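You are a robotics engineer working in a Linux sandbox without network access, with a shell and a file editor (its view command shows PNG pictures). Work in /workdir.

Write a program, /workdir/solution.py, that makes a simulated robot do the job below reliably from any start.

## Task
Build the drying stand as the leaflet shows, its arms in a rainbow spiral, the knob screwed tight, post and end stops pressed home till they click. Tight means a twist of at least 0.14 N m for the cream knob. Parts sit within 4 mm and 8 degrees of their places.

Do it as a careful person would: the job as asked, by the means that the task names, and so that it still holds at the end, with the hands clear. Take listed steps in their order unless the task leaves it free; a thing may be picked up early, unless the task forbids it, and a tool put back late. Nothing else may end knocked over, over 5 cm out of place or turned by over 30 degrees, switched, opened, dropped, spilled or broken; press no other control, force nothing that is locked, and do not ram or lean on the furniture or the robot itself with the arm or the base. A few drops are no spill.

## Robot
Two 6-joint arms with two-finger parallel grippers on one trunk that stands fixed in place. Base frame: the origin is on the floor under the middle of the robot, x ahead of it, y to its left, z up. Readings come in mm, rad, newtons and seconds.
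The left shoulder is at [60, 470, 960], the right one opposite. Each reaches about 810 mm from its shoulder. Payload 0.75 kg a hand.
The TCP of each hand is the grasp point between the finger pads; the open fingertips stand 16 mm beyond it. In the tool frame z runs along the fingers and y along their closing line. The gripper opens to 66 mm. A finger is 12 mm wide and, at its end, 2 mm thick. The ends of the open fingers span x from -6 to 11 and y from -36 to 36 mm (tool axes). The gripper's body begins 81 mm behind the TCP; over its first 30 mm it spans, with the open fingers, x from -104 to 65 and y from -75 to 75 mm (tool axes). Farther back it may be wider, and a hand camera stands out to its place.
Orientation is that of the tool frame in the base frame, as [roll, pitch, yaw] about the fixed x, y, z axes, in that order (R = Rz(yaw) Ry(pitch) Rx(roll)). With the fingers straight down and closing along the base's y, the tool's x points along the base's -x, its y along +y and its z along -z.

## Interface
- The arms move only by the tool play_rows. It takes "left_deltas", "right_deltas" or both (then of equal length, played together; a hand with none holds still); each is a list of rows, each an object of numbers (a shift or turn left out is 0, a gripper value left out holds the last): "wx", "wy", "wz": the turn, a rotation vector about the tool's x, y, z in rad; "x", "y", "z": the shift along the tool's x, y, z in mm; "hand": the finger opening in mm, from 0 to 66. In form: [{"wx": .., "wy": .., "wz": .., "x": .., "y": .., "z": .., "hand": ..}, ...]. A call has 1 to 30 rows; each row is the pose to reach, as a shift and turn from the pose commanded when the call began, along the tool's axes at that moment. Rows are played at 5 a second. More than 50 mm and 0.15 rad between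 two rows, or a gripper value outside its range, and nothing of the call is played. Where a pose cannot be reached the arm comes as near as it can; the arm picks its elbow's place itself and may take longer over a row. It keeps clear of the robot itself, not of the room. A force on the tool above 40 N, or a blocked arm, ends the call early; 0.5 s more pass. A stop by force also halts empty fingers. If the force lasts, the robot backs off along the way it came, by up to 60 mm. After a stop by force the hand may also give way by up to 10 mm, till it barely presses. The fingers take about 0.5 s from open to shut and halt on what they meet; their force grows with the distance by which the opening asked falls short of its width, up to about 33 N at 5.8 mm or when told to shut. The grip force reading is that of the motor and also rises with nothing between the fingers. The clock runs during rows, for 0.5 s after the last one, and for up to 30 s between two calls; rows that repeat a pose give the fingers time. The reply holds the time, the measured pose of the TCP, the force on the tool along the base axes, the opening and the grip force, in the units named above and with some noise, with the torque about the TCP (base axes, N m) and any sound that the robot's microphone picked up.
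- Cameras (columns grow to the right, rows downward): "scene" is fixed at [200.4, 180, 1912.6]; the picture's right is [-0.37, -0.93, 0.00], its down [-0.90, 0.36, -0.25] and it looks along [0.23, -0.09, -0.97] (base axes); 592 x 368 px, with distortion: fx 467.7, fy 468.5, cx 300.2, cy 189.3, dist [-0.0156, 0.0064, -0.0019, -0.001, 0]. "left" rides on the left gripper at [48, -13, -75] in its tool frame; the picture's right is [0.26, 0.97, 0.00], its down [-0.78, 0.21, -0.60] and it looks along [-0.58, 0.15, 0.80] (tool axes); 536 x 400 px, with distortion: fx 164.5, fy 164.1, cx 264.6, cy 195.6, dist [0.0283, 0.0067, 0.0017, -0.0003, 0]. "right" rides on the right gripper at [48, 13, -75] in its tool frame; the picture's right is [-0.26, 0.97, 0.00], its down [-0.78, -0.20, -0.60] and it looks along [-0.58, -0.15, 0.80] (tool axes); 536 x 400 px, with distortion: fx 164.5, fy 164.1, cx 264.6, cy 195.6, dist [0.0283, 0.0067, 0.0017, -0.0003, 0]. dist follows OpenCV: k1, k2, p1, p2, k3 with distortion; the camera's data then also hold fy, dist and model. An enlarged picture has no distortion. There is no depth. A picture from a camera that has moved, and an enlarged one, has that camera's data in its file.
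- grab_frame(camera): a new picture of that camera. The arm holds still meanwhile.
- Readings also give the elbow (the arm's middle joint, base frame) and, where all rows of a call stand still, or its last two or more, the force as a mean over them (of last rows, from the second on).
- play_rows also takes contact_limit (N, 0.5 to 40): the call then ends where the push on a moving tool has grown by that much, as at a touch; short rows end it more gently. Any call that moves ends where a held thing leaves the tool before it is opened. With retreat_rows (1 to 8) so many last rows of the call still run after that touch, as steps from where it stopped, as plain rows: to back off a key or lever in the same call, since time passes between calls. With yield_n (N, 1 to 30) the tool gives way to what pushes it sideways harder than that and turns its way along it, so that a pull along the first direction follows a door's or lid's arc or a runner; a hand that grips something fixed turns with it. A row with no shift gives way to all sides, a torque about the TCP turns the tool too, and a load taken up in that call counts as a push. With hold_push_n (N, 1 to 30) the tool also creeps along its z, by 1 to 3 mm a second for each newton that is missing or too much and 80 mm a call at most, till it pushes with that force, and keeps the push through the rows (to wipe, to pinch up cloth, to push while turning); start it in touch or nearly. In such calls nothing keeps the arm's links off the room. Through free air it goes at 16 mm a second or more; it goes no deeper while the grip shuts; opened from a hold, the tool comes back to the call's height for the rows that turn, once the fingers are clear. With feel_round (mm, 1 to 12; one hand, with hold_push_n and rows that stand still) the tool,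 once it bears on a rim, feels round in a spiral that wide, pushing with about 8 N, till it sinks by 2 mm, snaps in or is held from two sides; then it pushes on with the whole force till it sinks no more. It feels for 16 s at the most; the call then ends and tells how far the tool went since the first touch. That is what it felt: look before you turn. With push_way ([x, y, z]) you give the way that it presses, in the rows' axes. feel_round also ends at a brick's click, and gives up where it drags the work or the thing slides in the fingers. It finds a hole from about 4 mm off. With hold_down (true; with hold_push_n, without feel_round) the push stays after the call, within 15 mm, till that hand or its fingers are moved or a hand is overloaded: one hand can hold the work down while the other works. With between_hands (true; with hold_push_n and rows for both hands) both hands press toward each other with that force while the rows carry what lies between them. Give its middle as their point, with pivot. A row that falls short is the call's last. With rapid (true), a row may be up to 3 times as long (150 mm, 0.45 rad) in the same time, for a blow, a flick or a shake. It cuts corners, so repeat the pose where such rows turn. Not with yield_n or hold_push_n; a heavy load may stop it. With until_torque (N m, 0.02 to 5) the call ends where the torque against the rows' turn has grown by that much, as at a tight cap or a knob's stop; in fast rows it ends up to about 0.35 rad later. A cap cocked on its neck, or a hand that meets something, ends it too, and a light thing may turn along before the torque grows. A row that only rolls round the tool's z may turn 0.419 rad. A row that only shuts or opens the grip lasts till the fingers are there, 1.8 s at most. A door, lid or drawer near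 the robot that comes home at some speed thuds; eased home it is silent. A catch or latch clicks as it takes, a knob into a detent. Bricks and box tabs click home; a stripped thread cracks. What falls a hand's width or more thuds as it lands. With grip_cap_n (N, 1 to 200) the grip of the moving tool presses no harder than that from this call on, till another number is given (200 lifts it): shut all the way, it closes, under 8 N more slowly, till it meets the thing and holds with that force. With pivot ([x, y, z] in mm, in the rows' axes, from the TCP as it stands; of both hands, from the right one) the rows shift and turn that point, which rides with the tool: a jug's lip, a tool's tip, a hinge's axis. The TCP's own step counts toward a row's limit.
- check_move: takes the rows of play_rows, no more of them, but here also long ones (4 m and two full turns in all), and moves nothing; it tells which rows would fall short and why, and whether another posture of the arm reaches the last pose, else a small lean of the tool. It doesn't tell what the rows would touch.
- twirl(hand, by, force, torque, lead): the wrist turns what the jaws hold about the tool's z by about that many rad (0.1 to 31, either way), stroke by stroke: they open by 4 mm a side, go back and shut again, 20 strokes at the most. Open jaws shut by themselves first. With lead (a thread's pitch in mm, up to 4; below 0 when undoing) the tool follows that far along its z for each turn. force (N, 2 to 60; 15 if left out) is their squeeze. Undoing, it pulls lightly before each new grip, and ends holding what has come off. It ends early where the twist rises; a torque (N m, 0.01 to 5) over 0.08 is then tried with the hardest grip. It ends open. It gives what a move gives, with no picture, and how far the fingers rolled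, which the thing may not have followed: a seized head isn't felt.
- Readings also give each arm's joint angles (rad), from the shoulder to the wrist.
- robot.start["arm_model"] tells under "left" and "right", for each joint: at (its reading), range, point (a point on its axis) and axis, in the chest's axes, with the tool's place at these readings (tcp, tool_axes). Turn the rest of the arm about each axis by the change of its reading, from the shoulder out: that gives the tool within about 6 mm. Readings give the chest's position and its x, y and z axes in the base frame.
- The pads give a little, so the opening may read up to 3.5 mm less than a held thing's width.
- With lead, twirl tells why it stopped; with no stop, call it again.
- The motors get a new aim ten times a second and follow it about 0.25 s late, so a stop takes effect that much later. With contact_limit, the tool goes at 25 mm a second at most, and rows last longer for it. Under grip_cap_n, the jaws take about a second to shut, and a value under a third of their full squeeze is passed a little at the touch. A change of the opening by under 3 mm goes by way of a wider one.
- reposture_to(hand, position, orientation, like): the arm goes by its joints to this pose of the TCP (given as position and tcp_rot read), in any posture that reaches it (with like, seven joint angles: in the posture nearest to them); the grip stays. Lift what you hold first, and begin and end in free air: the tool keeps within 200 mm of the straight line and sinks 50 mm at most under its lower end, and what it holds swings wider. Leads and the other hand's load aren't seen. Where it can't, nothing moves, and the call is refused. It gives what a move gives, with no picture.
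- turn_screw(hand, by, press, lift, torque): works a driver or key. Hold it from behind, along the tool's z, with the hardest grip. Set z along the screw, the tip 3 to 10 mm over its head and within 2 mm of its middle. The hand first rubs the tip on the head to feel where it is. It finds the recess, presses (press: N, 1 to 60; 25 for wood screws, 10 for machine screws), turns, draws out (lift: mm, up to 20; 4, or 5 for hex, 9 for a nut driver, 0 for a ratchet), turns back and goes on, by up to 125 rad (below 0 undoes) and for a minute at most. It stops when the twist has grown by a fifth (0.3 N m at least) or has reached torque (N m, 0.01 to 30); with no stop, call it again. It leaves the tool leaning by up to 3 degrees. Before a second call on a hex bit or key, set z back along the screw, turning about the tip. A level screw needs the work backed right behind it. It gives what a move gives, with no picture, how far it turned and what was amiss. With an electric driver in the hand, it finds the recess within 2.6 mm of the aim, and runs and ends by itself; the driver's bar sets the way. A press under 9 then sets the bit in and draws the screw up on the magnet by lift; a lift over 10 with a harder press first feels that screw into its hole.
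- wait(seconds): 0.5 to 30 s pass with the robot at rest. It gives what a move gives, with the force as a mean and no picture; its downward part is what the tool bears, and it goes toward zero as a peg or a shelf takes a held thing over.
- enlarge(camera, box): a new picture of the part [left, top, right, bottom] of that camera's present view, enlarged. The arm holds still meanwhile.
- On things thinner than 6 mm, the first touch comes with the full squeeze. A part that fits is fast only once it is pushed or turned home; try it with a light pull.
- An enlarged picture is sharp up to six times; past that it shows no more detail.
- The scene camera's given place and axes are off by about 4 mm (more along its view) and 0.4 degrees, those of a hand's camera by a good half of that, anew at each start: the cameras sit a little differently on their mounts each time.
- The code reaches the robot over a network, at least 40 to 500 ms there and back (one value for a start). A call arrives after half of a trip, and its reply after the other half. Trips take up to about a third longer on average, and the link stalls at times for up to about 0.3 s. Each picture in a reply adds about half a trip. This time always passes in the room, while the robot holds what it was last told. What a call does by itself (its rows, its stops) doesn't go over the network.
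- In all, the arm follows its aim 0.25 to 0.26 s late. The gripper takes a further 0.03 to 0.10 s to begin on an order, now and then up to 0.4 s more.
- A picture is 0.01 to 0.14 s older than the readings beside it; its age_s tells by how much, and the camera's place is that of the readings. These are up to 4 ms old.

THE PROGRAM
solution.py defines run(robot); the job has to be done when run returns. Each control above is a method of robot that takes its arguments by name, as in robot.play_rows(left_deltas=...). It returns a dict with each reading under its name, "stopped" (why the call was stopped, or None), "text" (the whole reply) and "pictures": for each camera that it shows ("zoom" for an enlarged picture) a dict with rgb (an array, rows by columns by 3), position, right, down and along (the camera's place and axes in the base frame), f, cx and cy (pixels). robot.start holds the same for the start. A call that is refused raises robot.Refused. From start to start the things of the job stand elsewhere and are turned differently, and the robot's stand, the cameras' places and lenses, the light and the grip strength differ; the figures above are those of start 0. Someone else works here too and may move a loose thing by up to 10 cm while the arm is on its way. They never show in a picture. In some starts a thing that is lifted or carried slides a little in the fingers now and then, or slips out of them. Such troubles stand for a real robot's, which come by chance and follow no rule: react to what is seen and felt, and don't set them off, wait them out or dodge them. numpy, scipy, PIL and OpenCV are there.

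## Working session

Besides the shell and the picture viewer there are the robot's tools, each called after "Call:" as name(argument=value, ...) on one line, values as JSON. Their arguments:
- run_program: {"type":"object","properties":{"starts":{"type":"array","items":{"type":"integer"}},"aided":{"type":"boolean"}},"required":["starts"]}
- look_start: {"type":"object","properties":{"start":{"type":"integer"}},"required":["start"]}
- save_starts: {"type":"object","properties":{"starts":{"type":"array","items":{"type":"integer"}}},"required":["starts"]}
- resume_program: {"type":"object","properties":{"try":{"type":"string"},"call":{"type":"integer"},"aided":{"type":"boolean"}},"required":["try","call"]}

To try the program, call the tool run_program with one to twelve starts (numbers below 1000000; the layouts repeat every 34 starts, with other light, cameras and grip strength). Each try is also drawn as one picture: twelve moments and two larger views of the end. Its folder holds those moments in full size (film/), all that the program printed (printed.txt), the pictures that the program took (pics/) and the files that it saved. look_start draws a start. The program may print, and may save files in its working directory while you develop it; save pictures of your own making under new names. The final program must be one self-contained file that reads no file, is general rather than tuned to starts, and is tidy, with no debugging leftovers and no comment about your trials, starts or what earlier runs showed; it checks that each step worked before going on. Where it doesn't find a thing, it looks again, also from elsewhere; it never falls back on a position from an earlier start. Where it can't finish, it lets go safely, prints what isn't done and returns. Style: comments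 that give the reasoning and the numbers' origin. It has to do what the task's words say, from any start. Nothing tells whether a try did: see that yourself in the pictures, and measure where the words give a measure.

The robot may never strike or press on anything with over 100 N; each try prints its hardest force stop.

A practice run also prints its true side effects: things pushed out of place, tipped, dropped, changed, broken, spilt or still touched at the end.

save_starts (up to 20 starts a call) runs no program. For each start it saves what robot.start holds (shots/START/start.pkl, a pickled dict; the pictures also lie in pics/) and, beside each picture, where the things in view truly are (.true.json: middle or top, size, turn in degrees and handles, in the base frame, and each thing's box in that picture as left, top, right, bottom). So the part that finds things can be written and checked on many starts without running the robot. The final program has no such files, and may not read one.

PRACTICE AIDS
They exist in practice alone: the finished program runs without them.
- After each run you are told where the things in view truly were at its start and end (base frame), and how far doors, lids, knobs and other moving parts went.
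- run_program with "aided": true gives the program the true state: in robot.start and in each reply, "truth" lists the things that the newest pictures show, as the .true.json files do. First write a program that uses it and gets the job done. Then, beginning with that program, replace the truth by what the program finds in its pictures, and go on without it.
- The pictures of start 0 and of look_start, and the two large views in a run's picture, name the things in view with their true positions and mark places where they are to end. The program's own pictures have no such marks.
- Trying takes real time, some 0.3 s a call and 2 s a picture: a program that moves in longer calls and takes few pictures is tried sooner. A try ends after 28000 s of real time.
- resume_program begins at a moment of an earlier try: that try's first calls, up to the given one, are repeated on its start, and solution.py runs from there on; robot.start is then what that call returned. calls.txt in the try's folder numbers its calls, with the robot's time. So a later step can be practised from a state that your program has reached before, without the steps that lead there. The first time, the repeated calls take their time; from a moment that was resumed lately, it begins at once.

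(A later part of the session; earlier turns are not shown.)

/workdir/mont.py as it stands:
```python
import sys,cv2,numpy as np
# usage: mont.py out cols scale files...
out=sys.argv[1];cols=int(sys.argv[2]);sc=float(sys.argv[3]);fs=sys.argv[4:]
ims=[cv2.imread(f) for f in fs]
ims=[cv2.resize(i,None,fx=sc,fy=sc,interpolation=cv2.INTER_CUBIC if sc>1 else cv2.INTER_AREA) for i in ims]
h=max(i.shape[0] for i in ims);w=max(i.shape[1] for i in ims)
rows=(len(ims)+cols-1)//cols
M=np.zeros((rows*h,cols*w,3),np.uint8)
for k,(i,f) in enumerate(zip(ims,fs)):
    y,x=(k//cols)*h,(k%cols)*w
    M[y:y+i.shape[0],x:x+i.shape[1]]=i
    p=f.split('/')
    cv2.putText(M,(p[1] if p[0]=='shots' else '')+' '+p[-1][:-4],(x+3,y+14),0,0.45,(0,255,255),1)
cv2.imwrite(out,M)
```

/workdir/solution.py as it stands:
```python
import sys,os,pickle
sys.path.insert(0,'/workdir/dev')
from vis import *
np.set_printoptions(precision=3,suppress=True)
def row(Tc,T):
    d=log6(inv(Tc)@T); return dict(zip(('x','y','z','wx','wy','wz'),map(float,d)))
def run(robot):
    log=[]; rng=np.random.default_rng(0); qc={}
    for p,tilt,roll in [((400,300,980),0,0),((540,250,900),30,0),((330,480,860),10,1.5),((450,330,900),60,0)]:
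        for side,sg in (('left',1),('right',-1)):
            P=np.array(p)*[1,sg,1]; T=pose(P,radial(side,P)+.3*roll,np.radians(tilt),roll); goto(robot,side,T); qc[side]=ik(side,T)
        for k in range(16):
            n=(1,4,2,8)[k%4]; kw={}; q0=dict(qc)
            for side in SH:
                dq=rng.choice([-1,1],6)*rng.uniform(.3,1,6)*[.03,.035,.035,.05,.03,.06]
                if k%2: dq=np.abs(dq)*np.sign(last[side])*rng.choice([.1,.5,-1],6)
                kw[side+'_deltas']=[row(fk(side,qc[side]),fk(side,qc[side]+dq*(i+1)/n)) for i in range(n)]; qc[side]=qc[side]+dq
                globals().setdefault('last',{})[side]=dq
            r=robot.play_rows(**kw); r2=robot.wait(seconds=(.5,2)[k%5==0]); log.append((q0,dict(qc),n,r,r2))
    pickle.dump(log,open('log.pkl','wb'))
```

View /tmp/a.png

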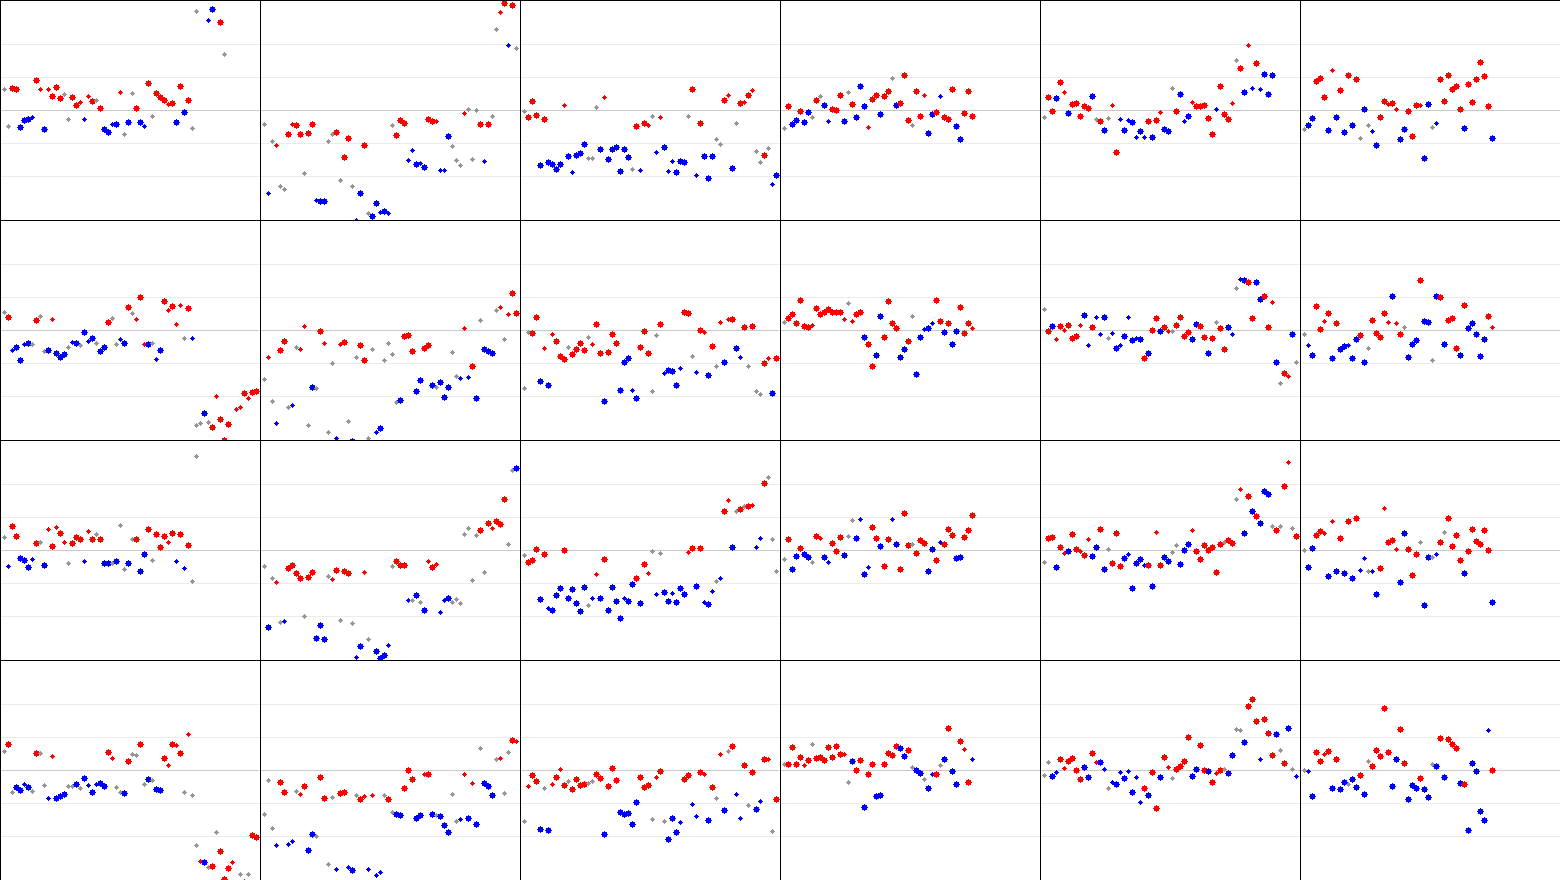

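```bash
cd /workdir; ls; ls dev runs; cat dev/kin.py
```

```text
dev
mont.py
pics
runs
shots
solution.py
start0
dev:
__pycache__
ba.pkl
cal0.pkl
dims.json
kin.py
shapes0.py
t1.py
t10.py
t2.py
t3.py
t4.py
t5.py
t6.py
t7.py
t8.py
t9.py
vis.py

runs:
002_start0
003_start0
004_start0
005_start0
006_start0
007_start0
008_start1
008_start2
import numpy as np, cv2, time
from scipy.spatial.transform import Rotation as Rot
def Rx(a): c,s=np.cos(a),np.sin(a); return np.array([[1,0,0],[0,c,-s],[0,s,c]])
def Ry(a): c,s=np.cos(a),np.sin(a); return np.array([[c,0,s],[0,1,0],[-s,0,c]])
def Rz(a): c,s=np.cos(a),np.sin(a); return np.array([[c,-s,0],[s,c,0],[0,0,1]])
def TT(R=None,p=(0,0,0)):
    T=np.eye(4)
    if R is not None: T[:3,:3]=R
    T[:3,3]=p; return T
def inv(T): return TT(T[:3,:3].T,-T[:3,:3].T@T[:3,3])
SH={'left':np.array([60,470,960.]),'right':np.array([60,-470,960.])}
SG={'left':np.array([-1,1,1,-1,1,-1.]),'right':np.ones(6)}
R0=np.array([[0,0,1],[0,1,0],[-1,0,0.]])
LT=199.8
def fk(side,q):
    R=Rz(q[0])@Ry(q[1]); p=SH[side]+R@[60,0,300]
    R=R@Ry(q[2]-np.pi/2); p=p+R@[300,0,0]
    R=R@Rx(q[3])@Ry(q[4])@Rx(q[5])
    return TT(R@R0,p+R@[LT,0,0])
LU=np.hypot(60,300); AU=np.arctan2(60,300)
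def ik(side,T,near=None):
    w=T[:3,3]-LT*T[:3,2]-SH[side]
    q1=np.arctan2(w[1],w[0]); r=np.hypot(w[0],w[1]); d=np.linalg.norm(w)
    if d>LU+300: return None
    a=np.arccos((LU**2+d*d-300**2)/(2*LU*d)); b=np.arccos((LU**2+300**2-d*d)/(2*LU*300))
    q2=np.arctan2(r,w[2])-a-AU; q3=np.pi-b+AU
    M=(Rz(q1)@Ry(q2+q3-np.pi/2)).T@T[:3,:3]@R0.T
    best=None
    for s in (1,-1):
        q5=s*np.arccos(np.clip(M[0,0],-1,1)); q4=np.arctan2(s*M[1,0],-s*M[2,0]); q6=np.arctan2(s*M[0,1],s*M[0,2])
        q=np.array([q1,q2,q3,q4,q5,q6])
        if near is None: return q
        if best is None or abs(q[3]-near[3])<abs(best[3]-near[3]): best=q
    return best
def qread(r,side): return np.array(r[side+'_joint angles'])[[0,1,3,4,5,6]]*SG[side]
def Tread(r,side): return TT(Rot.from_euler('xyz',r[side+'_tcp_rot']).as_matrix(),r[side+'_position'])
def pose(p,az,tilt,roll=0):
    return TT(Rz(az)@Ry(np.pi/2-tilt)@Rx(roll)@R0,p)
def like(side,q):
    q=q*SG[side]; return [float(v) for v in (q[0],q[1],0,q[2],q[3],q[4],q[5])]
def goto(robot,side,T,near=None):
    q=ik(side,T,near)
    return robot.reposture_to(hand=side,position=[float(v) for v in T[:3,3]],orientation=[float(v) for v in Rot.from_matrix(T[:3,:3]).as_euler('xyz')],like=like(side,q))
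def radial(side,p): return np.arctan2(p[1]-SH[side][1],p[0]-SH[side][0])
def proj(pic,P):
    d=np.atleast_2d(P)-pic['position']; x=d@pic['right']/(d@pic['along']); y=d@pic['down']/(d@pic['along'])
    if 'dist' in pic:
        k=pic['dist']; r2=x*x+y*y; g=1+k[0]*r2+k[1]*r2*r2
        x,y=x*g+2*k[2]*x*y+k[3]*(r2+2*x*x),y*g+k[2]*(r2+2*y*y)+2*k[3]*x*y
    return np.c_[x*pic['f']+pic['cx'],y*pic.get('fy',pic['f'])+pic['cy']]
def zoom(robot,side,P,rad,full=None):
    """enlarge round the point P"""
    full=full or robot.grab_frame(camera=side)['pictures'][side]
    H,W=full['rgb'].shape[:2]
    u=proj(full,P)[0]; d=np.linalg.norm(np.array(P)-full['position'])
    h=max(rad*full['f']/d,H/12); w=h*W/H
    b=[int(np.clip(u[0]-w,0,W-2*w)),int(np.clip(u[1]-h,0,H-2*h))]; b+=[int(b[0]+2*w),int(b[1]+2*h)]
    return robot.enlarge(camera=side,box=b)['pictures']['zoom']
def axes(side,q):
    R1=Rz(q[0]); R2=R1@Ry(q[1]); e=SH[side]+R2@[60,0,300]; R3=R2@Ry(q[2]-np.pi/2); w=e+R3@[300,0,0]; R4=R3@Rx(q[3]); R5=R4@Ry(q[4])
    return np.array([SH[side],SH[side],e,w,w,w]),np.array([R1[:,2],R2[:,1],R3[:,1],R4[:,0],R5[:,1],R5[:,0]])
def jac(side,q,p):
    P,A=axes(side,q); return np.r_[np.cross(A,p-P).T,A.T]
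```

```bash
cd /workdir; cat dev/vis.py; cat dev/shapes0.py; cat dev/dims.json
```

```text
from kin import *
# ---------------------------------------------------------------- shapes
class Shape:
    def __init__(s):
        s.rows=[]; s.cones=[]; s.solids=[]
    def edge(s,p,t,n1,n2,hollow,tag):
        n=len(p); b=lambda v:np.broadcast_to(v,(n,3))
        s.rows.append(np.c_[p,b(t),b(n1),b(n2),np.full(n,float(hollow)),np.full(n,float(tag))])
    def line(s,a,b,n1,n2,hollow=False,step=1.5,tag=0):
        a,b=np.array(a,float),np.array(b,float); L=np.linalg.norm(b-a); n=max(int(L/step),2)
        s.edge(a+np.outer((np.arange(n)+.5)/n,b-a),(b-a)/L,n1,n2,hollow,tag)
    def lathe(s,prof,at=(0,0),skip=(),step=1.2,tag=0):
        """profile (r,z) runs from below outwards, up, and inwards; the first and last point only give normals"""
        prof=np.array(prof,float); d=np.diff(prof,axis=0); nr=np.c_[d[:,1],-d[:,0]]/np.linalg.norm(d,axis=1)[:,None]
        c=np.array([*at,0.])
        for i in range(1,len(prof)-1):
            if i in skip: continue
            r,z=prof[i]; n=int(np.clip(2*np.pi*r/step,16,160)); a=(np.arange(n)+.5)*2*np.pi/n
            u=np.c_[np.cos(a),np.sin(a),0*a]; Z=np.array([0,0,1.])
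            s.edge(c+r*u+z*Z,np.c_[-u[:,1],u[:,0],0*a],nr[i-1,0]*u+nr[i-1,1]*Z,nr[i,0]*u+nr[i,1]*Z,d[i-1,0]*d[i,1]-d[i-1,1]*d[i,0]<0,tag)
        for i in range(len(d)):
            if d[i,1]>0:
                if d[i,1]>1.4: s.cones.append((c,prof[i],prof[i+1],step,tag))
                s.solid(c,prof[i],prof[i+1],16)
        return s
    def solid(s,c,lo,hi,n,phase=0.):
        a=phase+np.arange(n)*2*np.pi/n; k=(hi[0]-lo[0])/(hi[1]-lo[1]); g=np.cos(np.pi/n) if n>6 else 1
        A=np.c_[np.cos(a),np.sin(a),np.full(n,-k*g)]; b=(lo[0]-k*lo[1])*g+A[:,:2]@c[:2]
        nn=np.linalg.norm(A,axis=1)
        s.solids.append((np.r_[A/nn[:,None],[[0,0,1],[0,0,-1]]],np.r_[b/nn-.15,hi[1]-.15,-lo[1]-.15]))
    def hexagon(s,prof,phase=0.,step=1.2,tag=0,sides=True):
        """as lathe, with r the distance of the flats; the first flat faces the angle phase"""
        prof=np.array(prof,float); d=np.diff(prof,axis=0); nr=np.c_[d[:,1],-d[:,0]]/np.linalg.norm(d,axis=1)[:,None]
        U=lambda a:np.array([np.cos(a),np.sin(a),0]); Z=np.array([0,0,1.])
        V=lambda i,a:prof[i,0]/np.cos(np.pi/6)*U(a)+prof[i,1]*Z
        N=lambda i,a:nr[i,0]*U(a)+nr[i,1]*Z
        for a in phase+np.arange(6)*np.pi/3:
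            for i in range(1,len(prof)-1):
                s.line(V(i,a-np.pi/6),V(i,a+np.pi/6),N(i-1,a),N(i,a),step=step,tag=tag)
            for i in range(len(d)):
                if d[i,1]>0: s.line(V(i,a+np.pi/6),V(i+1,a+np.pi/6),N(i,a),N(i,a+np.pi/3),step=step*(2 if d[i,1]>50 else 1),tag=tag)
        for i in range(len(d)):
            if d[i,1]>0: s.solid(np.zeros(3),prof[i],prof[i+1],6,phase)
        return s
    def box(s,lo,hi):
        s.solids.append((np.r_[np.eye(3),-np.eye(3)],np.r_[np.array(hi)-.15,-np.array(lo)-.15])); return s
    def done(s):
        s.rows=np.concatenate(s.rows) if s.rows else np.zeros((0,14)); return s
    def outline(s,eye):
        """points and tangents of the edges that face the eye (given in the shape's own frame)"""
        E=s.rows; v=eye-E[:,:3]; v/=np.linalg.norm(v,axis=1)[:,None]
        f1=(v*E[:,6:9]).sum(1); f2=(v*E[:,9:12]).sum(1)
        keep=np.where(E[:,12]>0,np.minimum(f1,f2)>.05,np.maximum(f1,f2)>.02)
        P,Tn,G=[E[keep,:3]],[E[keep,3:6]],[E[keep,13]]
        for c,lo,hi,step,tag in s.cones:
            e=eye-c; k=(hi[0]-lo[0])/(hi[1]-lo[1]); x=(lo[0]+k*(e[2]-lo[1]))/max(np.hypot(e[0],e[1]),1e-6)
            if abs(x)<.98:
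                n=max(int((hi[1]-lo[1])/step),1); t=((np.arange(n)+.5)/n)[:,None]
                for a in np.arctan2(e[1],e[0])+np.array([-1,1])*np.arccos(x):
                    p0=c+[lo[0]*np.cos(a),lo[0]*np.sin(a),lo[1]]; p1=c+[hi[0]*np.cos(a),hi[0]*np.sin(a),hi[1]]
                    P.append(p0+t*(p1-p0)); Tn.append(np.tile((p1-p0)/np.linalg.norm(p1-p0),(n,1))); G.append(np.full(n,tag))
        return np.concatenate(P),np.concatenate(Tn),np.concatenate(G)
    def hides(s,P,eye):
        out=np.zeros(len(P),bool)
        for A,b in s.solids:
            h=P@A.T-b; g=(A@eye-b)-h
            with np.errstate(all='ignore'): t=-h/g
            out|=np.maximum(np.where(g<0,t,-np.inf).max(1),0)<np.minimum(np.where(g>=0,t,np.inf).min(1),1)
        return out
def app(T,P): return P@T[:3,:3].T+T[:3,3]
def se3(v): return TT(Rot.from_rotvec(v[3:]).as_matrix(),v[:3])
def log6(T): return np.r_[T[:3,3],Rot.from_matrix(T[:3,:3]).as_rotvec()]
class View:
    def __init__(s,pic):
        s.rgb=pic['rgb']; s.H,s.W=s.rgb.shape[:2]
        s.f=np.array([pic['f'],pic.get('fy',pic['f'])]); s.c=np.array([pic['cx'],pic['cy']]); s.k=pic.get('dist')
        U,_,Vt=np.linalg.svd(np.c_[pic['right'],pic['down'],pic['along']])
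        s.read=TT(U@Vt,pic['position']); s.C=s.read.copy(); s.cache={}; s.mask=None
    def px(s,Pc):
        xy=Pc[:,:2]/np.maximum(Pc[:,2:],1e-3)
        if s.k is not None:
            k=s.k; x,y=xy.T; r2=np.minimum(x*x+y*y,9); g=1+k[0]*r2+k[1]*r2*r2
            xy=np.c_[x*g+2*k[2]*x*y+k[3]*(r2+2*x*x),y*g+k[2]*(r2+2*y*y)+2*k[3]*x*y]
        return xy*s.f+s.c
    def project(s,P): return s.px(app(inv(s.C),np.atleast_2d(P)))
    def smooth(s,sig):
        if sig not in s.cache: s.cache[sig]=cv2.GaussianBlur(s.rgb.astype(np.float32),(0,0),sig)
        return s.cache[sig]
def visible(view,shape,T,others=(),border=3):
    eye=view.C[:3,3]; e=app(inv(T),eye)
    P,Tn,G=shape.outline(e)
    X=inv(view.C)@T; Pc=app(X,P); u=view.px(Pc)
    ok=(Pc[:,2]>10)&(u[:,0]>border)&(u[:,0]<view.W-1-border)&(u[:,1]>border)&(u[:,1]<view.H-1-border)
    if view.mask is not None: ok[ok]=~view.mask[u[ok,1].astype(int),u[ok,0].astype(int)]
    P,Tn,G=P[ok],Tn[ok],G[ok]
    ok=~shape.hides(P,e)
    for sh,To in others:
        if ok.any(): ok[ok]=~sh.hides(app(inv(To)@T,P[ok]),app(inv(To),eye))
    P,Tn,G=P[ok],Tn[ok],G[ok]
    u=view.px(app(X,P)); t=view.px(app(X,P+.1*Tn))-u; t/=np.maximum(np.linalg.norm(t,axis=1)[:,None],1e-9)
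    return P,u,np.c_[-t[:,1],t[:,0]],G
def find_edges(view,u,n,reach):
    """offset along n of the edge that is both strong and near, and its strength"""
    step=max(reach/12,.5); sig=float(np.clip(np.round(step*2)/2,.7,3)); m=int(np.ceil(reach/step))+2
    o=np.arange(-m,m+1)*step; img=view.smooth(sig); t=np.c_[n[:,1],-n[:,0]]; prof=0
    for a in (-1.5*sig,0,1.5*sig):
        xy=(u[:,None]+o[None,:,None]*n[:,None]+a*t[:,None]).astype(np.float32)
        prof=prof+cv2.remap(img,xy[...,0],xy[...,1],cv2.INTER_LINEAR,borderMode=cv2.BORDER_REPLICATE)/3
    g=np.linalg.norm(prof[:,2:]-prof[:,:-2],axis=2)/(2*step)*(sig+.6)
    o=o[2:-2]; mid=g[:,1:-1]; peak=(mid>=g[:,:-2])&(mid>g[:,2:])
    sc=np.where(peak,mid**2/(mid**2+8**2)*np.exp(-.5*(o/(.6*reach))**2),0)
    i=sc.argmax(1); k=np.arange(len(u)); a,b,c=g[k,i],g[k,i+1],g[k,i+2]
    off=o[i]+step*np.clip(.5*(a-c)/np.minimum(a-2*b+c,-1e-6),-.5,.5)
    return off,np.where(sc[k,i]>0,b**2/(b**2+6**2),0)
def draw(view,items,scale=1,col=(255,0,255)):
    im=cv2.resize(view.rgb[...,::-1],None,fx=scale,fy=scale,interpolation=cv2.INTER_CUBIC).copy()
    for i,(sh,T) in enumerate(items):
        P,u,n,G=visible(view,sh,T,items[:i]+items[i+1:])
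        for p in u: cv2.circle(im,tuple(np.round(((p+.5)*scale-.5)*8).astype(int)),6,col,-1,cv2.LINE_AA,3)
    return im
def load(path):
    import json
    d=json.load(open(path+'.json')); d={k:(np.array(v) if isinstance(v,list) else v) for k,v in d.items()}
    d['rgb']=cv2.imread(path+'.png')[...,::-1].copy(); return View(d)
def grid(ims,cols,out):
    h=max(i.shape[0] for i in ims);w=max(i.shape[1] for i in ims)
    M=np.zeros(((len(ims)+cols-1)//cols*h,cols*w,3),np.uint8)
    for k,i in enumerate(ims): M[k//cols*h:k//cols*h+i.shape[0],k%cols*w:k%cols*w+i.shape[1]]=i
    cv2.imwrite(out,M)
def orient_maps(view,sig,spread):
    """eight maps, one for each edge direction, of how clearly such an edge lies within `spread` pixels"""
    key=(sig,spread)
    if key not in view.cache:
        im=view.smooth(sig); gx=cv2.Sobel(im,-1,1,0)*(sig+.6)/8; gy=cv2.Sobel(im,-1,0,1)*(sig+.6)/8
        xx,yy,xy=(gx*gx).sum(2),(gy*gy).sum(2),(gx*gy).sum(2); m=xx+yy
        ang=.5*np.arctan2(2*xy,xx-yy); st=m/(m+8**2)
        if view.mask is not None: st[view.mask]=0
        out=[]
        for b in range(8):
            a=(st*np.cos(ang-b*np.pi/8)**8).astype(np.float32)
            if spread: a=cv2.GaussianBlur(cv2.dilate(a,cv2.getStructuringElement(cv2.MORPH_ELLIPSE,(2*spread+1,)*2)),(0,0),.5*spread+.3)
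            out.append(a)
        view.cache[key]=np.array(out)
    return view.cache[key]
def best_shift(view,u,n,reach,spread=1,sig=1.):
    M=np.pad(orient_maps(view,sig,spread),((0,0),(reach,reach),(reach,reach)))
    b=np.round(np.arctan2(n[:,1],n[:,0])/(np.pi/8)).astype(int)%8; S=np.zeros((2*reach+1,)*2,np.float32)
    for (x,y),k in zip(np.round(u).astype(int),b): S+=M[k,y:y+2*reach+1,x:x+2*reach+1]
    y,x=np.unravel_index(S.argmax(),S.shape)
    return np.array([x-reach,y-reach]),S[y,x]/max(len(u),1)
def thin(u,gap):
    return np.unique((u/gap).astype(int)@[1,10000],return_index=True)[1]
def gather(view,items,gap=2):
    out=[]
    for i,(sh,T) in enumerate(items):
        P,u,n,G=visible(view,sh,T,items[:i]+items[i+1:]); k=thin(u,gap); out.append((app(T,P[k]),u[k],n[k]))
    return [np.concatenate(a) for a in zip(*out)]
def fit_camera(views,items,coarse=20,reaches=(6,4,3,2,2,1.5)):
    v=views[0]
    if coarse:
        P,u,n=gather(v,items); best=(-1,)
        for roll in np.radians([-4,-2,0,2,4]):
            c,s=np.cos(roll),np.sin(roll); R=np.array([[c,-s],[s,c]]); w=(u-v.c)@R.T+v.c
            ok=(w[:,0]>0)&(w[:,0]<v.W-1)&(w[:,1]>0)&(w[:,1]<v.H-1)
            d,sc=best_shift(v,w[ok],n[ok],coarse,2)
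            if sc>best[0]: best=(sc,d,roll)
        _,d,roll=best; m=((u.mean(0)-v.c)/v.f); g=1+m*m
        v.C=v.C@se3(np.array([0,0,0,d[1]/v.f[1]/g[1],-d[0]/v.f[0]/g[0],-roll]))
    for reach in reaches:
        H=np.diag(1/np.array([10,10,10,.05,.05,.05])**2); g=np.zeros(6); res=[]; data=[]
        for w in views:
            w.C=v.C; P,u,n=gather(w,items)
            if len(P)<5: continue
            rr=reach*(w.f[0]/164)**.7
            off,wt=find_edges(w,u,n,rr); Pc=app(inv(v.C),P)
            J=np.array([((w.px(app(se3(-e),Pc))-u)*n).sum(1)/np.abs(e).max() for e in np.diag([.01]*3+[1e-4]*3)]).T
            data.append((J,off,wt,rr))
        x=np.zeros(6)
        for it in range(5):
            A=H.copy(); b=np.zeros(6)
            for J,off,wt,rr in data:
                r=off-J@x; w_=wt/(1+(r/(rr*(.5 if it<2 else .25)))**2)/.5**2; A+=J.T@(J*w_[:,None]); b+=J.T@(w_*off)
            x=np.linalg.solve(A,b)
        v.C=v.C@se3(x)
    for w in views: w.C=v.C
    return np.mean(np.concatenate([(np.abs(off-J@x)<.7)*(wt>.3) for J,off,wt,rr in data])),np.linalg.inv(A)
FINGER=[[(x,y,16.5) for x in(-6.5,6.5) for y in (-.3,2.5)]+[(x,y,-32) for x in(-14,14) for y in (-.3,22)],
        [(x,y,-25) for x in(-15,15) for y in (-.3,24)]+[(x,y,-68) for x in(-19,19) for y in (-.3,26)]]
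def finger_mask(view,X,opening,grow=2):
    m=np.zeros((view.H,view.W),np.uint8)
    for part in FINGER:
        for k in (-1,1):
            P=(np.array(part,float)+[0,opening/2,0])*[1,k,1]
            P=np.concatenate([P[:,None]*(1-t)+P[None]*t for t in (0,.25,.5)]).reshape(-1,3)
            Pc=app(inv(X),P); u=np.clip(view.px(Pc[Pc[:,2]>5]),-2e4,2e4)
            cv2.fillConvexPoly(m,cv2.convexHull(u.astype(np.int32)),1)
    g=int(grow*view.f[0]/164); return cv2.dilate(m,np.ones((2*g+1,)*2,np.uint8))>0
def candidates(view,u,n,reach,K=4):
    """for each point the K clearest edges along its normal: offsets and clearness (0..1)"""
    off=np.zeros((len(u),K)); st=np.zeros((len(u),K))
    level=np.clip(np.ceil(np.log2(reach/4)),0,4).astype(int)
    for lv in np.unique(level):
        k=np.nonzero(level==lv)[0]; step=(.5,.7,1.,2.,3.)[lv]; sig=(.7,.8,1.2,2.,3.)[lv]; m=int(4*2**lv/step)+2
        o=np.arange(-m,m+1)*step; img=view.smooth(sig); t=np.c_[n[k,1],-n[k,0]]; rows=[]
        for a in (-1.5*sig-.5,0,1.5*sig+.5):
            xy=(u[k,None]+o[None,:,None]*n[k,None]+a*t[:,None]).astype(np.float32)
            rows.append(cv2.remap(img,xy[...,0],xy[...,1],cv2.INTER_CUBIC if lv==0 else cv2.INTER_LINEAR,borderMode=cv2.BORDER_REPLICATE))
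        prof=sum(rows)/3
        g=np.linalg.norm(prof[:,2:]-prof[:,:-2],axis=2)/(2*step)*(sig+.6)
        side=np.linalg.norm(rows[0]-rows[2],axis=2)[:,2:-2]/(3*sig+1)*(sig+.6)
        a,b,c=g[:,:-2],g[:,1:-1],g[:,2:]
        s=np.where((b>=a)&(b>c),b**2/(b**2+5**2+4*side**2),0)*(np.abs(o[2:-2])<=reach[k,None]+step)
        pos=o[2:-2]+step*np.clip(.5*(a-c)/np.minimum(a-2*b+c,-1e-6),-.5,.5)
        i=np.argsort(-s,axis=1)[:,:K]
        off[k]=np.take_along_axis(pos,i,1); st[k]=np.take_along_axis(s,i,1)
    return off,st
def refine(views,scene,cov,search=None,rounds=7,gap=3,sd=.6,floor=.7):
    """scene(x) -> camera poses, items. Returns x, its covariance and the share of points that lie on an edge"""
    n_=len(cov); x=np.zeros(n_); info=np.linalg.inv(cov); S=cov if search is None else search; eps=np.sqrt(np.diag(cov))*1e-3
    for rd in range(rounds):
        cams,items=scene(x); moved=[scene(x+e) for e in np.diag(eps)]; Js,O,W,SG_=[],[],[],[]
        for iv,v in enumerate(views):
            v.C=cams[iv]
            for i,(sh,T) in enumerate(items):
                if not len(sh.rows) or np.linalg.norm(T[:3,3]-v.C[:3,3])>1500: continue
                P,u,n,G=visible(v,sh,T,items[:i]+items[i+1:]); k=thin(u,gap); P,u,n=P[k],u[k],n[k]
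                if len(P)<3: continue
                J=np.array([((v.px(app(inv(c[iv])@m[i][1],P))-u)*n).sum(1)/e for (c,m),e in zip(moved,eps)]).T
                sg=np.sqrt(((J@S)*J).sum(1))*.55**rd*(rd<rounds-2)+floor
                o,w=candidates(v,u,n,np.minimum(2.5*sg+1,60)); Js.append(J); O.append(o); W.append(w); SG_.append(sg)
        if not Js: return x,cov,0.
        J,O,W,sg=[np.concatenate(a) for a in (Js,O,W,SG_)]; dx=np.zeros(n_)
        for f in (1,.9,.8,.7,.6,.6):
            s=np.maximum(sg*f,floor); p=W*np.exp(-.5*((O-(J@dx)[:,None])/s[:,None])**2); tot=p.sum(1)
            w=tot/(tot+.15)/(sd**2+(s-floor)**2); tgt=(p*O).sum(1)/(tot+1e-9)
            A=info+J.T@(J*w[:,None]); dx=np.linalg.solve(A,J.T@(w*tgt)-info@x)
        x=x+dx
    for v,c in zip(views,scene(x)[0]): v.C=c
    return x,np.linalg.inv(A),float(np.mean((W*np.exp(-.5*((O-(J@dx)[:,None])/1.)**2)).max(1)))
def fitcam(views,items,X,coarse=15):
    v=views[0]; best=None; C0=v.C.copy()
    if coarse:
        P,u,n=gather(v,items); c=[]
        if len(P)<10: return 0,None
        for roll in np.radians([-6,-3,0,3,6]):
            v.C=C0@inv(X)@se3([0,0,0,0,0,roll])@X; P,u,n=gather(v,items)
            d,sc=best_shift(v,u,n,coarse,2); m=((u.mean(0)-v.c)/v.f); g=1+m*m
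            c.append((sc,v.C@se3(np.array([0,0,0,d[1]/v.f[1]/g[1],-d[0]/v.f[0]/g[0],0])*.5)))
        c.sort(key=lambda a:-a[0]); starts=[a[1] for a in c[:2]]
    else: starts=[C0]
    for C in starts:
        sc=lambda x:([C@inv(X)@se3(x)@X]*len(views),items)
        x,cov,q=refine(views,sc,np.diag([10,10,10,.05,.05,.05])**2,np.diag([3,3,3,.02,.02,.025])**2,rounds=8,gap=2)
        if best is None or q>best[0]: best=(q,v.C.copy(),cov)
    for w in views: w.C=best[1]
    return best[0],best[2]
FINGER=[[(x,y,16.5) for x in(-5.5,6) for y in (0,2.3)]+[(x,y,-30) for x in(-10,14) for y in (0,20)],
        [(x,y,-25) for x in(-10,14) for y in (0,24)]+[(x,y,-38) for x in(-12,17) for y in (0,32)]+[(x,y,-76) for x in(-15,21) for y in (0,29)]]
from vis import *
D=dict(fR=70,fe=8,fr1=62,fz1=12,bz=14,bR0=19,bR1=18,bc=1,fH=40,fhex=7.3,
 hR=16,hH=16,hc=.6,hhex=7.3,L=112,bw=4.5,bh=12,pR=10,pH=12,gR=3,gz=19.5,gr=1.8,gH=22,
 sR=9.5,sz=16,sr=7.8,sH=20, kR=17,kz=22,kr=15,kH=26, cR=15,cH=9,cr=4.5,cc=.6,
 vR=13,vH=60,vr=8.7,vc=.8, dR=57,dR0=55,dH=18,dr=54,dh=9,df=3,
 ph=7,p0=5.5,pz0=5,pz1=186,pz2=192,p2=4.2,tR=4,tz=212,tr=3,PL=214)
import json,os
if os.path.exists('/workdir/dev/dims.json'): D.update(json.load(open('/workdir/dev/dims.json')))
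def make(name,D=D):
    g=type('o',(),D); s=Shape()
    if name=='foot':
        s.lathe([(0,g.fz0),(g.fR,g.fz0),(g.fR,g.fe),(g.bR0,g.bz),(g.bR1,g.fH-g.bc),(g.bR1-g.bc,g.fH),(0,g.fH)],skip=(3,))
        s.hexagon([(9,g.fH),(g.fhex,g.fH),(g.fhex,g.fH-5)],tag=1)
    if name=='arm':
        s.lathe([(0,0),(g.hR,0),(g.hR,g.hH-g.hc),(g.hR-g.hc,g.hH),(0,g.hH)])
        s.hexagon([(9,g.hH),(g.hhex,g.hH),(g.hhex,0)],tag=1)
        s.lathe([(0,0),(g.pR,0),(g.pR,g.pH),(g.gR,g.pH),(g.gR,g.gz),(g.gr,g.gH),(0,g.gH)],at=(g.L,0),skip=(4,))
        for k in (-1,1):
            s.line((16,k*g.bw,g.bh),(104,k*g.bw,g.bh),(0,k,0),(0,0,1),step=2)
            s.line((16,k*g.bw,0),(104,k*g.bw,0),(0,k,0),(0,0,-1),step=2)
        s.box((10,-g.bw,-.3),(106,g.bw,g.bh))
    if name=='stop': s.lathe([(0,g.sz0),(g.sR,g.sz0),(g.sR,g.sz),(g.sr,g.sH),(0,g.sH)],skip=(2,))
    if name=='knob': s.lathe([(0,0),(g.kR,0),(g.kR,g.kz),(g.kr,g.kH),(0,g.kH)],skip=(2,))
    if name=='collar': s.lathe([(0,0),(g.cR,0),(g.cR,g.cH-.6),(g.cR-.6,g.cH),(g.cr+.6,g.cH),(g.cr,g.cH-.6),(g.cr,0)])
    if name=='sleeve': s.lathe([(0,0),(g.vR,0),(g.vR,g.vH-g.vc),(g.vR-g.vc,g.vH),(g.vr,g.vH),(g.vr,0)])
    if name=='dish':
        s.lathe([(0,g.dz0),(g.dR0,g.dz0),(g.dR,g.dH),(g.dr,g.dH),(g.dr-2,g.df),(g.dh,g.df),(g.dh,0)],skip=(4,),step=2)
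        s.solids=[]
    if name=='post':
        s.hexagon([(0,0),(g.p0,0),(g.ph,g.pz0),(g.ph,g.pz1),(g.p2,g.pz2),(0,g.pz2)],phase=np.pi/6)
        s.lathe([(g.tR,g.pz2),(g.tR,g.tz),(g.tr,g.PL),(0,g.PL)],skip=(1,))
    return s.done()
def truth_items(things):
    out={}
    for i,t in enumerate(things):
        n=t['name'].split()[-1]; c=np.array(t['centre']); R=Rz(np.radians(t['yaw'])); z=t['foot_top_z'][0]
        key=t['name'].split()[0] if n=='arm' else n+(str(i) if n=='stop' else '')
        if n=='arm': out[key]=(n,TT(R,[*(c-R@[53,0,0])[:2],z]))
        elif n=='post': out[key]=(n,TT(Rx(np.pi/2),c+[0,107,0]))
        else: out[key]=(n,TT(R,[c[0],c[1],z]))
    return out
{"fR": 70, "fe": 11.086, "fr1": 62, "fz1": 12, "bz": 14, "bR0": 18.992, "bR1": 17.062, "bc": 1, "fH": 40, "fhex": 7.269, "hR": 15.025, "hH": 17.9, "hc": 0.6, "hhex": 7.259, "L": 114.509, "bw": 4.112, "bh": 12.117, "pR": 8.723, "pH": 12.585, "gR": 3.151, "gz": 19.48, "gr": 2.025, "gH": 21.517, "sR": 9.479, "sz": 16, "sr": 8.071, "sH": 19.5, "kR": 17, "kz": 21, "kr": 15, "kH": 24, "cR": 15, "cH": 9, "cr": 4.301, "cc": 0.6, "vR": 13, "vH": 60.02, "vr": 8.6, "vc": 0.6, "dR": 57, "dR0": 56, "dH": 18, "dr": 53.85, "dh": 8.6, "df": 3, "ph": 7, "p0": 5.7, "pz0": 2, "pz1": 189, "pz2": 195.5, "p2": 4.175, "tR": 3.9, "tz": 212.5, "tr": 2.7, "PL": 214, "dz0": 1.9, "fz0": 1.802, "sz0": 1.2}
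```

View /workdir/start0/pics/000_scene.png

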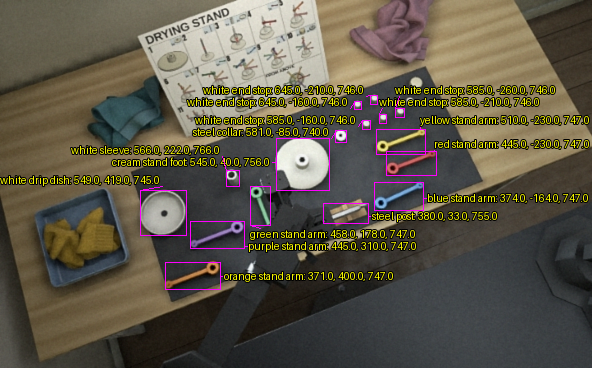

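```bash
cd /workdir; ls pics | head -80; ls runs/00*/ | head -80; cat shots/0/pics/000_scene.true.json | head -60; cat runs/008_start1/printed.txt | tail -20
```

```text
runs/002_start0/:
calls.txt
film
film.png
pics
printed.txt
solution.py

runs/003_start0/:
calls.txt
film
film.png
pics
printed.txt
solution.py

runs/004_start0/:
calls.txt
film
film.png
pics
printed.txt
solution.py

runs/005_start0/:
film
film.png
pics
printed.txt
solution.py

runs/006_start0/:
calls.txt
film
film.png
log.pkl
pics
printed.txt
solution.py

runs/007_start0/:
calls.txt
film
film.png
log.pkl
pics
printed.txt
solution.py

runs/008_start1/:
calls.txt
film
film.png
log.pkl
pics
printed.txt
solution.py

runs/008_start2/:
calls.txt
film
film.png
log.pkl
pics
printed.txt
solution.py
{"time_s": 0.0, "things": [{"name": "cream stand foot", "centre": [545.0, 40.0, 756.0], "size": [140.0, 140.0, 40.0], "yaw": -90.0, "tilt": 0, "foot_top_z": [736.0, 776.0], "box": [276, 138, 329, 190]}, {"name": "white drip dish", "centre": [549.0, 419.0, 745.0], "size": [114.0, 114.0, 18.0], "yaw": 91.0, "tilt": 0, "foot_top_z": [736.0, 754.0], "box": [140, 190, 186, 235]}, {"name": "white sleeve", "centre": [566.0, 222.0, 766.0], "size": [26.0, 26.0, 60.0], "yaw": -96.0, "tilt": 0, "foot_top_z": [736.0, 796.0], "box": [226, 170, 239, 186]}, {"name": "red stand arm", "centre": [445.0, -230.0, 747.0], "size": [138.0, 32.0, 22.0], "yaw": -90.0, "tilt": 0, "foot_top_z": [736.0, 758.0], "box": [386, 151, 436, 175]}, {"name": "orange stand arm", "centre": [371.0, 400.0, 747.0], "size": [138.0, 32.0, 22.0], "yaw": 90.0, "tilt": 0, "foot_top_z": [736.0, 758.0], "box": [165, 262, 220, 289]}, {"name": "yellow stand arm", "centre": [510.0, -230.0, 747.0], "size": [138.0, 32.0, 22.0], "yaw": -90.0, "tilt": 0, "foot_top_z": [736.0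, 758.0], "box": [376, 129, 425, 154]}, {"name": "green stand arm", "centre": [458.0, 178.0, 747.0], "size": [138.0, 32.0, 22.0], "yaw": -179.0, "tilt": 0, "foot_top_z": [736.0, 758.0], "box": [250, 186, 270, 225]}, {"name": "blue stand arm", "centre": [374.0, -164.0, 747.0], "size": [138.0, 32.0, 22.0], "yaw": -86.0, "tilt": 0, "foot_top_z": [736.0, 758.0], "box": [374, 182, 423, 210]}, {"name": "purple stand arm", "centre": [445.0, 310.0, 747.0], "size": [138.0, 32.0, 22.0], "yaw": 90.0, "tilt": 0, "foot_top_z": [736.0, 758.0], "box": [190, 221, 244, 248]}, {"name": "steel collar", "centre": [581.0, -85.0, 740.0], "size": [30.0, 30.0, 9.0], "yaw": -52.0, "tilt": 0, "foot_top_z": [736.0, 745.0], "box": [335, 130, 346, 142]}, {"name": "steel post", "centre": [380.0, 33.0, 755.0], "size": [14.0, 16.0, 214.0], "yaw": 176.0, "tilt": 90, "foot_top_z": [748.0, 762.0], "box": [323, 203, 368, 223]}, {"name": "white end stop", "centre": [585.0, -160.0, 746.0], "size": [19.0, 19.0, 20.0], "yaw": -90.0, "tilt": 0, "foot_top_z": [736.0, 756.0], "box": [362, 120, 370, 129]}, {"name": "white end stop", "centre": [585.0, -210.0, 746.0], "size": [19.0, 19.0, 20.0], "yaw": -90.0, "tilt": 0, "foot_top_z": [736.0, 756.0], "box": [379, 114, 386, 123]}, {"name": "white end stop", "centre": [585.0, -260.0, 746.0], "size": [19.0, 19.0, 20.0], "yaw": -90.0, "tilt": 0, "foot_top_z": [736.0, 756.0], "box": [395, 108, 404, 117]}, {"name": "white end stop", "centre": [645.0, -160.0, 746.0], "size": [19.0, 19.0, 20.0], "yaw": -90.0, "tilt": 0, "foot_top_z": [736.0, 756.0], "box": [354, 101, 361, 109]}, {"name": "white end stop", "centre": [645.0, -210.0, 746.0], "size": [19.0, 19.0, 20.0], "yaw": -90.0, "tilt": 0, "foot_top_z": [736.0, 756.0], "box": [370, 95, 377, 104]}]}
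```

```bash
cd /workdir; for r in 002 003 004 005; do echo $r; ls runs/${r}_start0/pics | grep png | tr '\n' ' '; echo; done; cat runs/004_start0/solution.py; ls /tmp/*.png | head -50
```

```text
002
000_left.png 000_right.png 000_scene.png 001_zoom.png 
003
000_left.png 000_right.png 000_scene.png 001_zoom.png 002_zoom.png 003_zoom.png 004_zoom.png 005_zoom.png 006_zoom.png 007_zoom.png 008_zoom.png 009_zoom.png 010_zoom.png 011_zoom.png 012_zoom.png 
004
000_left.png 000_right.png 000_scene.png 030_left.png 031_zoom.png 
005
000_left.png 000_right.png 000_scene.png 
import numpy as np, cv2, time
def run(robot):
    t=time.time()
    r=robot.play_rows(left_deltas=[{"z":-10},{"z":-20}])
    print(time.time()-t, r['text'], list(r['pictures'].keys()), list(r.keys()))
    for d in [{"z":10},{"z":1},{"z":1},{"z":1},{"z":-1},{"z":-1},{"z":-1},{"z":-1},{"z":-1},{"z":-1},{"z":-1},{"z":-1},{"x":1},{"x":1},{"x":1},{"x":1},{"x":1},{"x":1},{"x":1},{"y":1},{"y":1},{"y":1},{"y":1},{"y":1},{"y":1}]:
        t=time.time()
        r=robot.play_rows(left_deltas=[d])
        print(d,round(time.time()-t,2), r['clock'], r['left_position'],r['left_tcp_rot'],r['left_force'],r['left_joint angles'], list(r['pictures'].keys()))
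    t=time.time();r=robot.grab_frame(camera='left');print(time.time()-t,r['text'])
    t=time.time();r=robot.enlarge(camera='left',box=[200,100,300,175]);print(time.time()-t,r['text'])
    t=time.time();r=robot.wait(seconds=1);print(time.time()-t,r['text'])
    t=time.time();r=robot.check_move(left_deltas=[{"z":100},{"x":-600}]);print(time.time()-t,r)
    t=time.time();r=robot.play_rows(left_deltas=[{"z":-i} for i in range(30)]);print(time.time()-t,r['text'])
    t=time.time();r=robot.reposture_to(hand='left',position=[400,300,950],orientation=[3.14,0,3.14]);print(time.time()-t,r['text'])
/tmp/a.png
/tmp/b.png
```

```bash
cd /workdir; python3 mont.py /tmp/a.png 4 0.6 runs/003_start0/pics/0{01,02,03,04,05,06,07,08,09,10,11,12}_zoom.png
```

```text
(no output)
```

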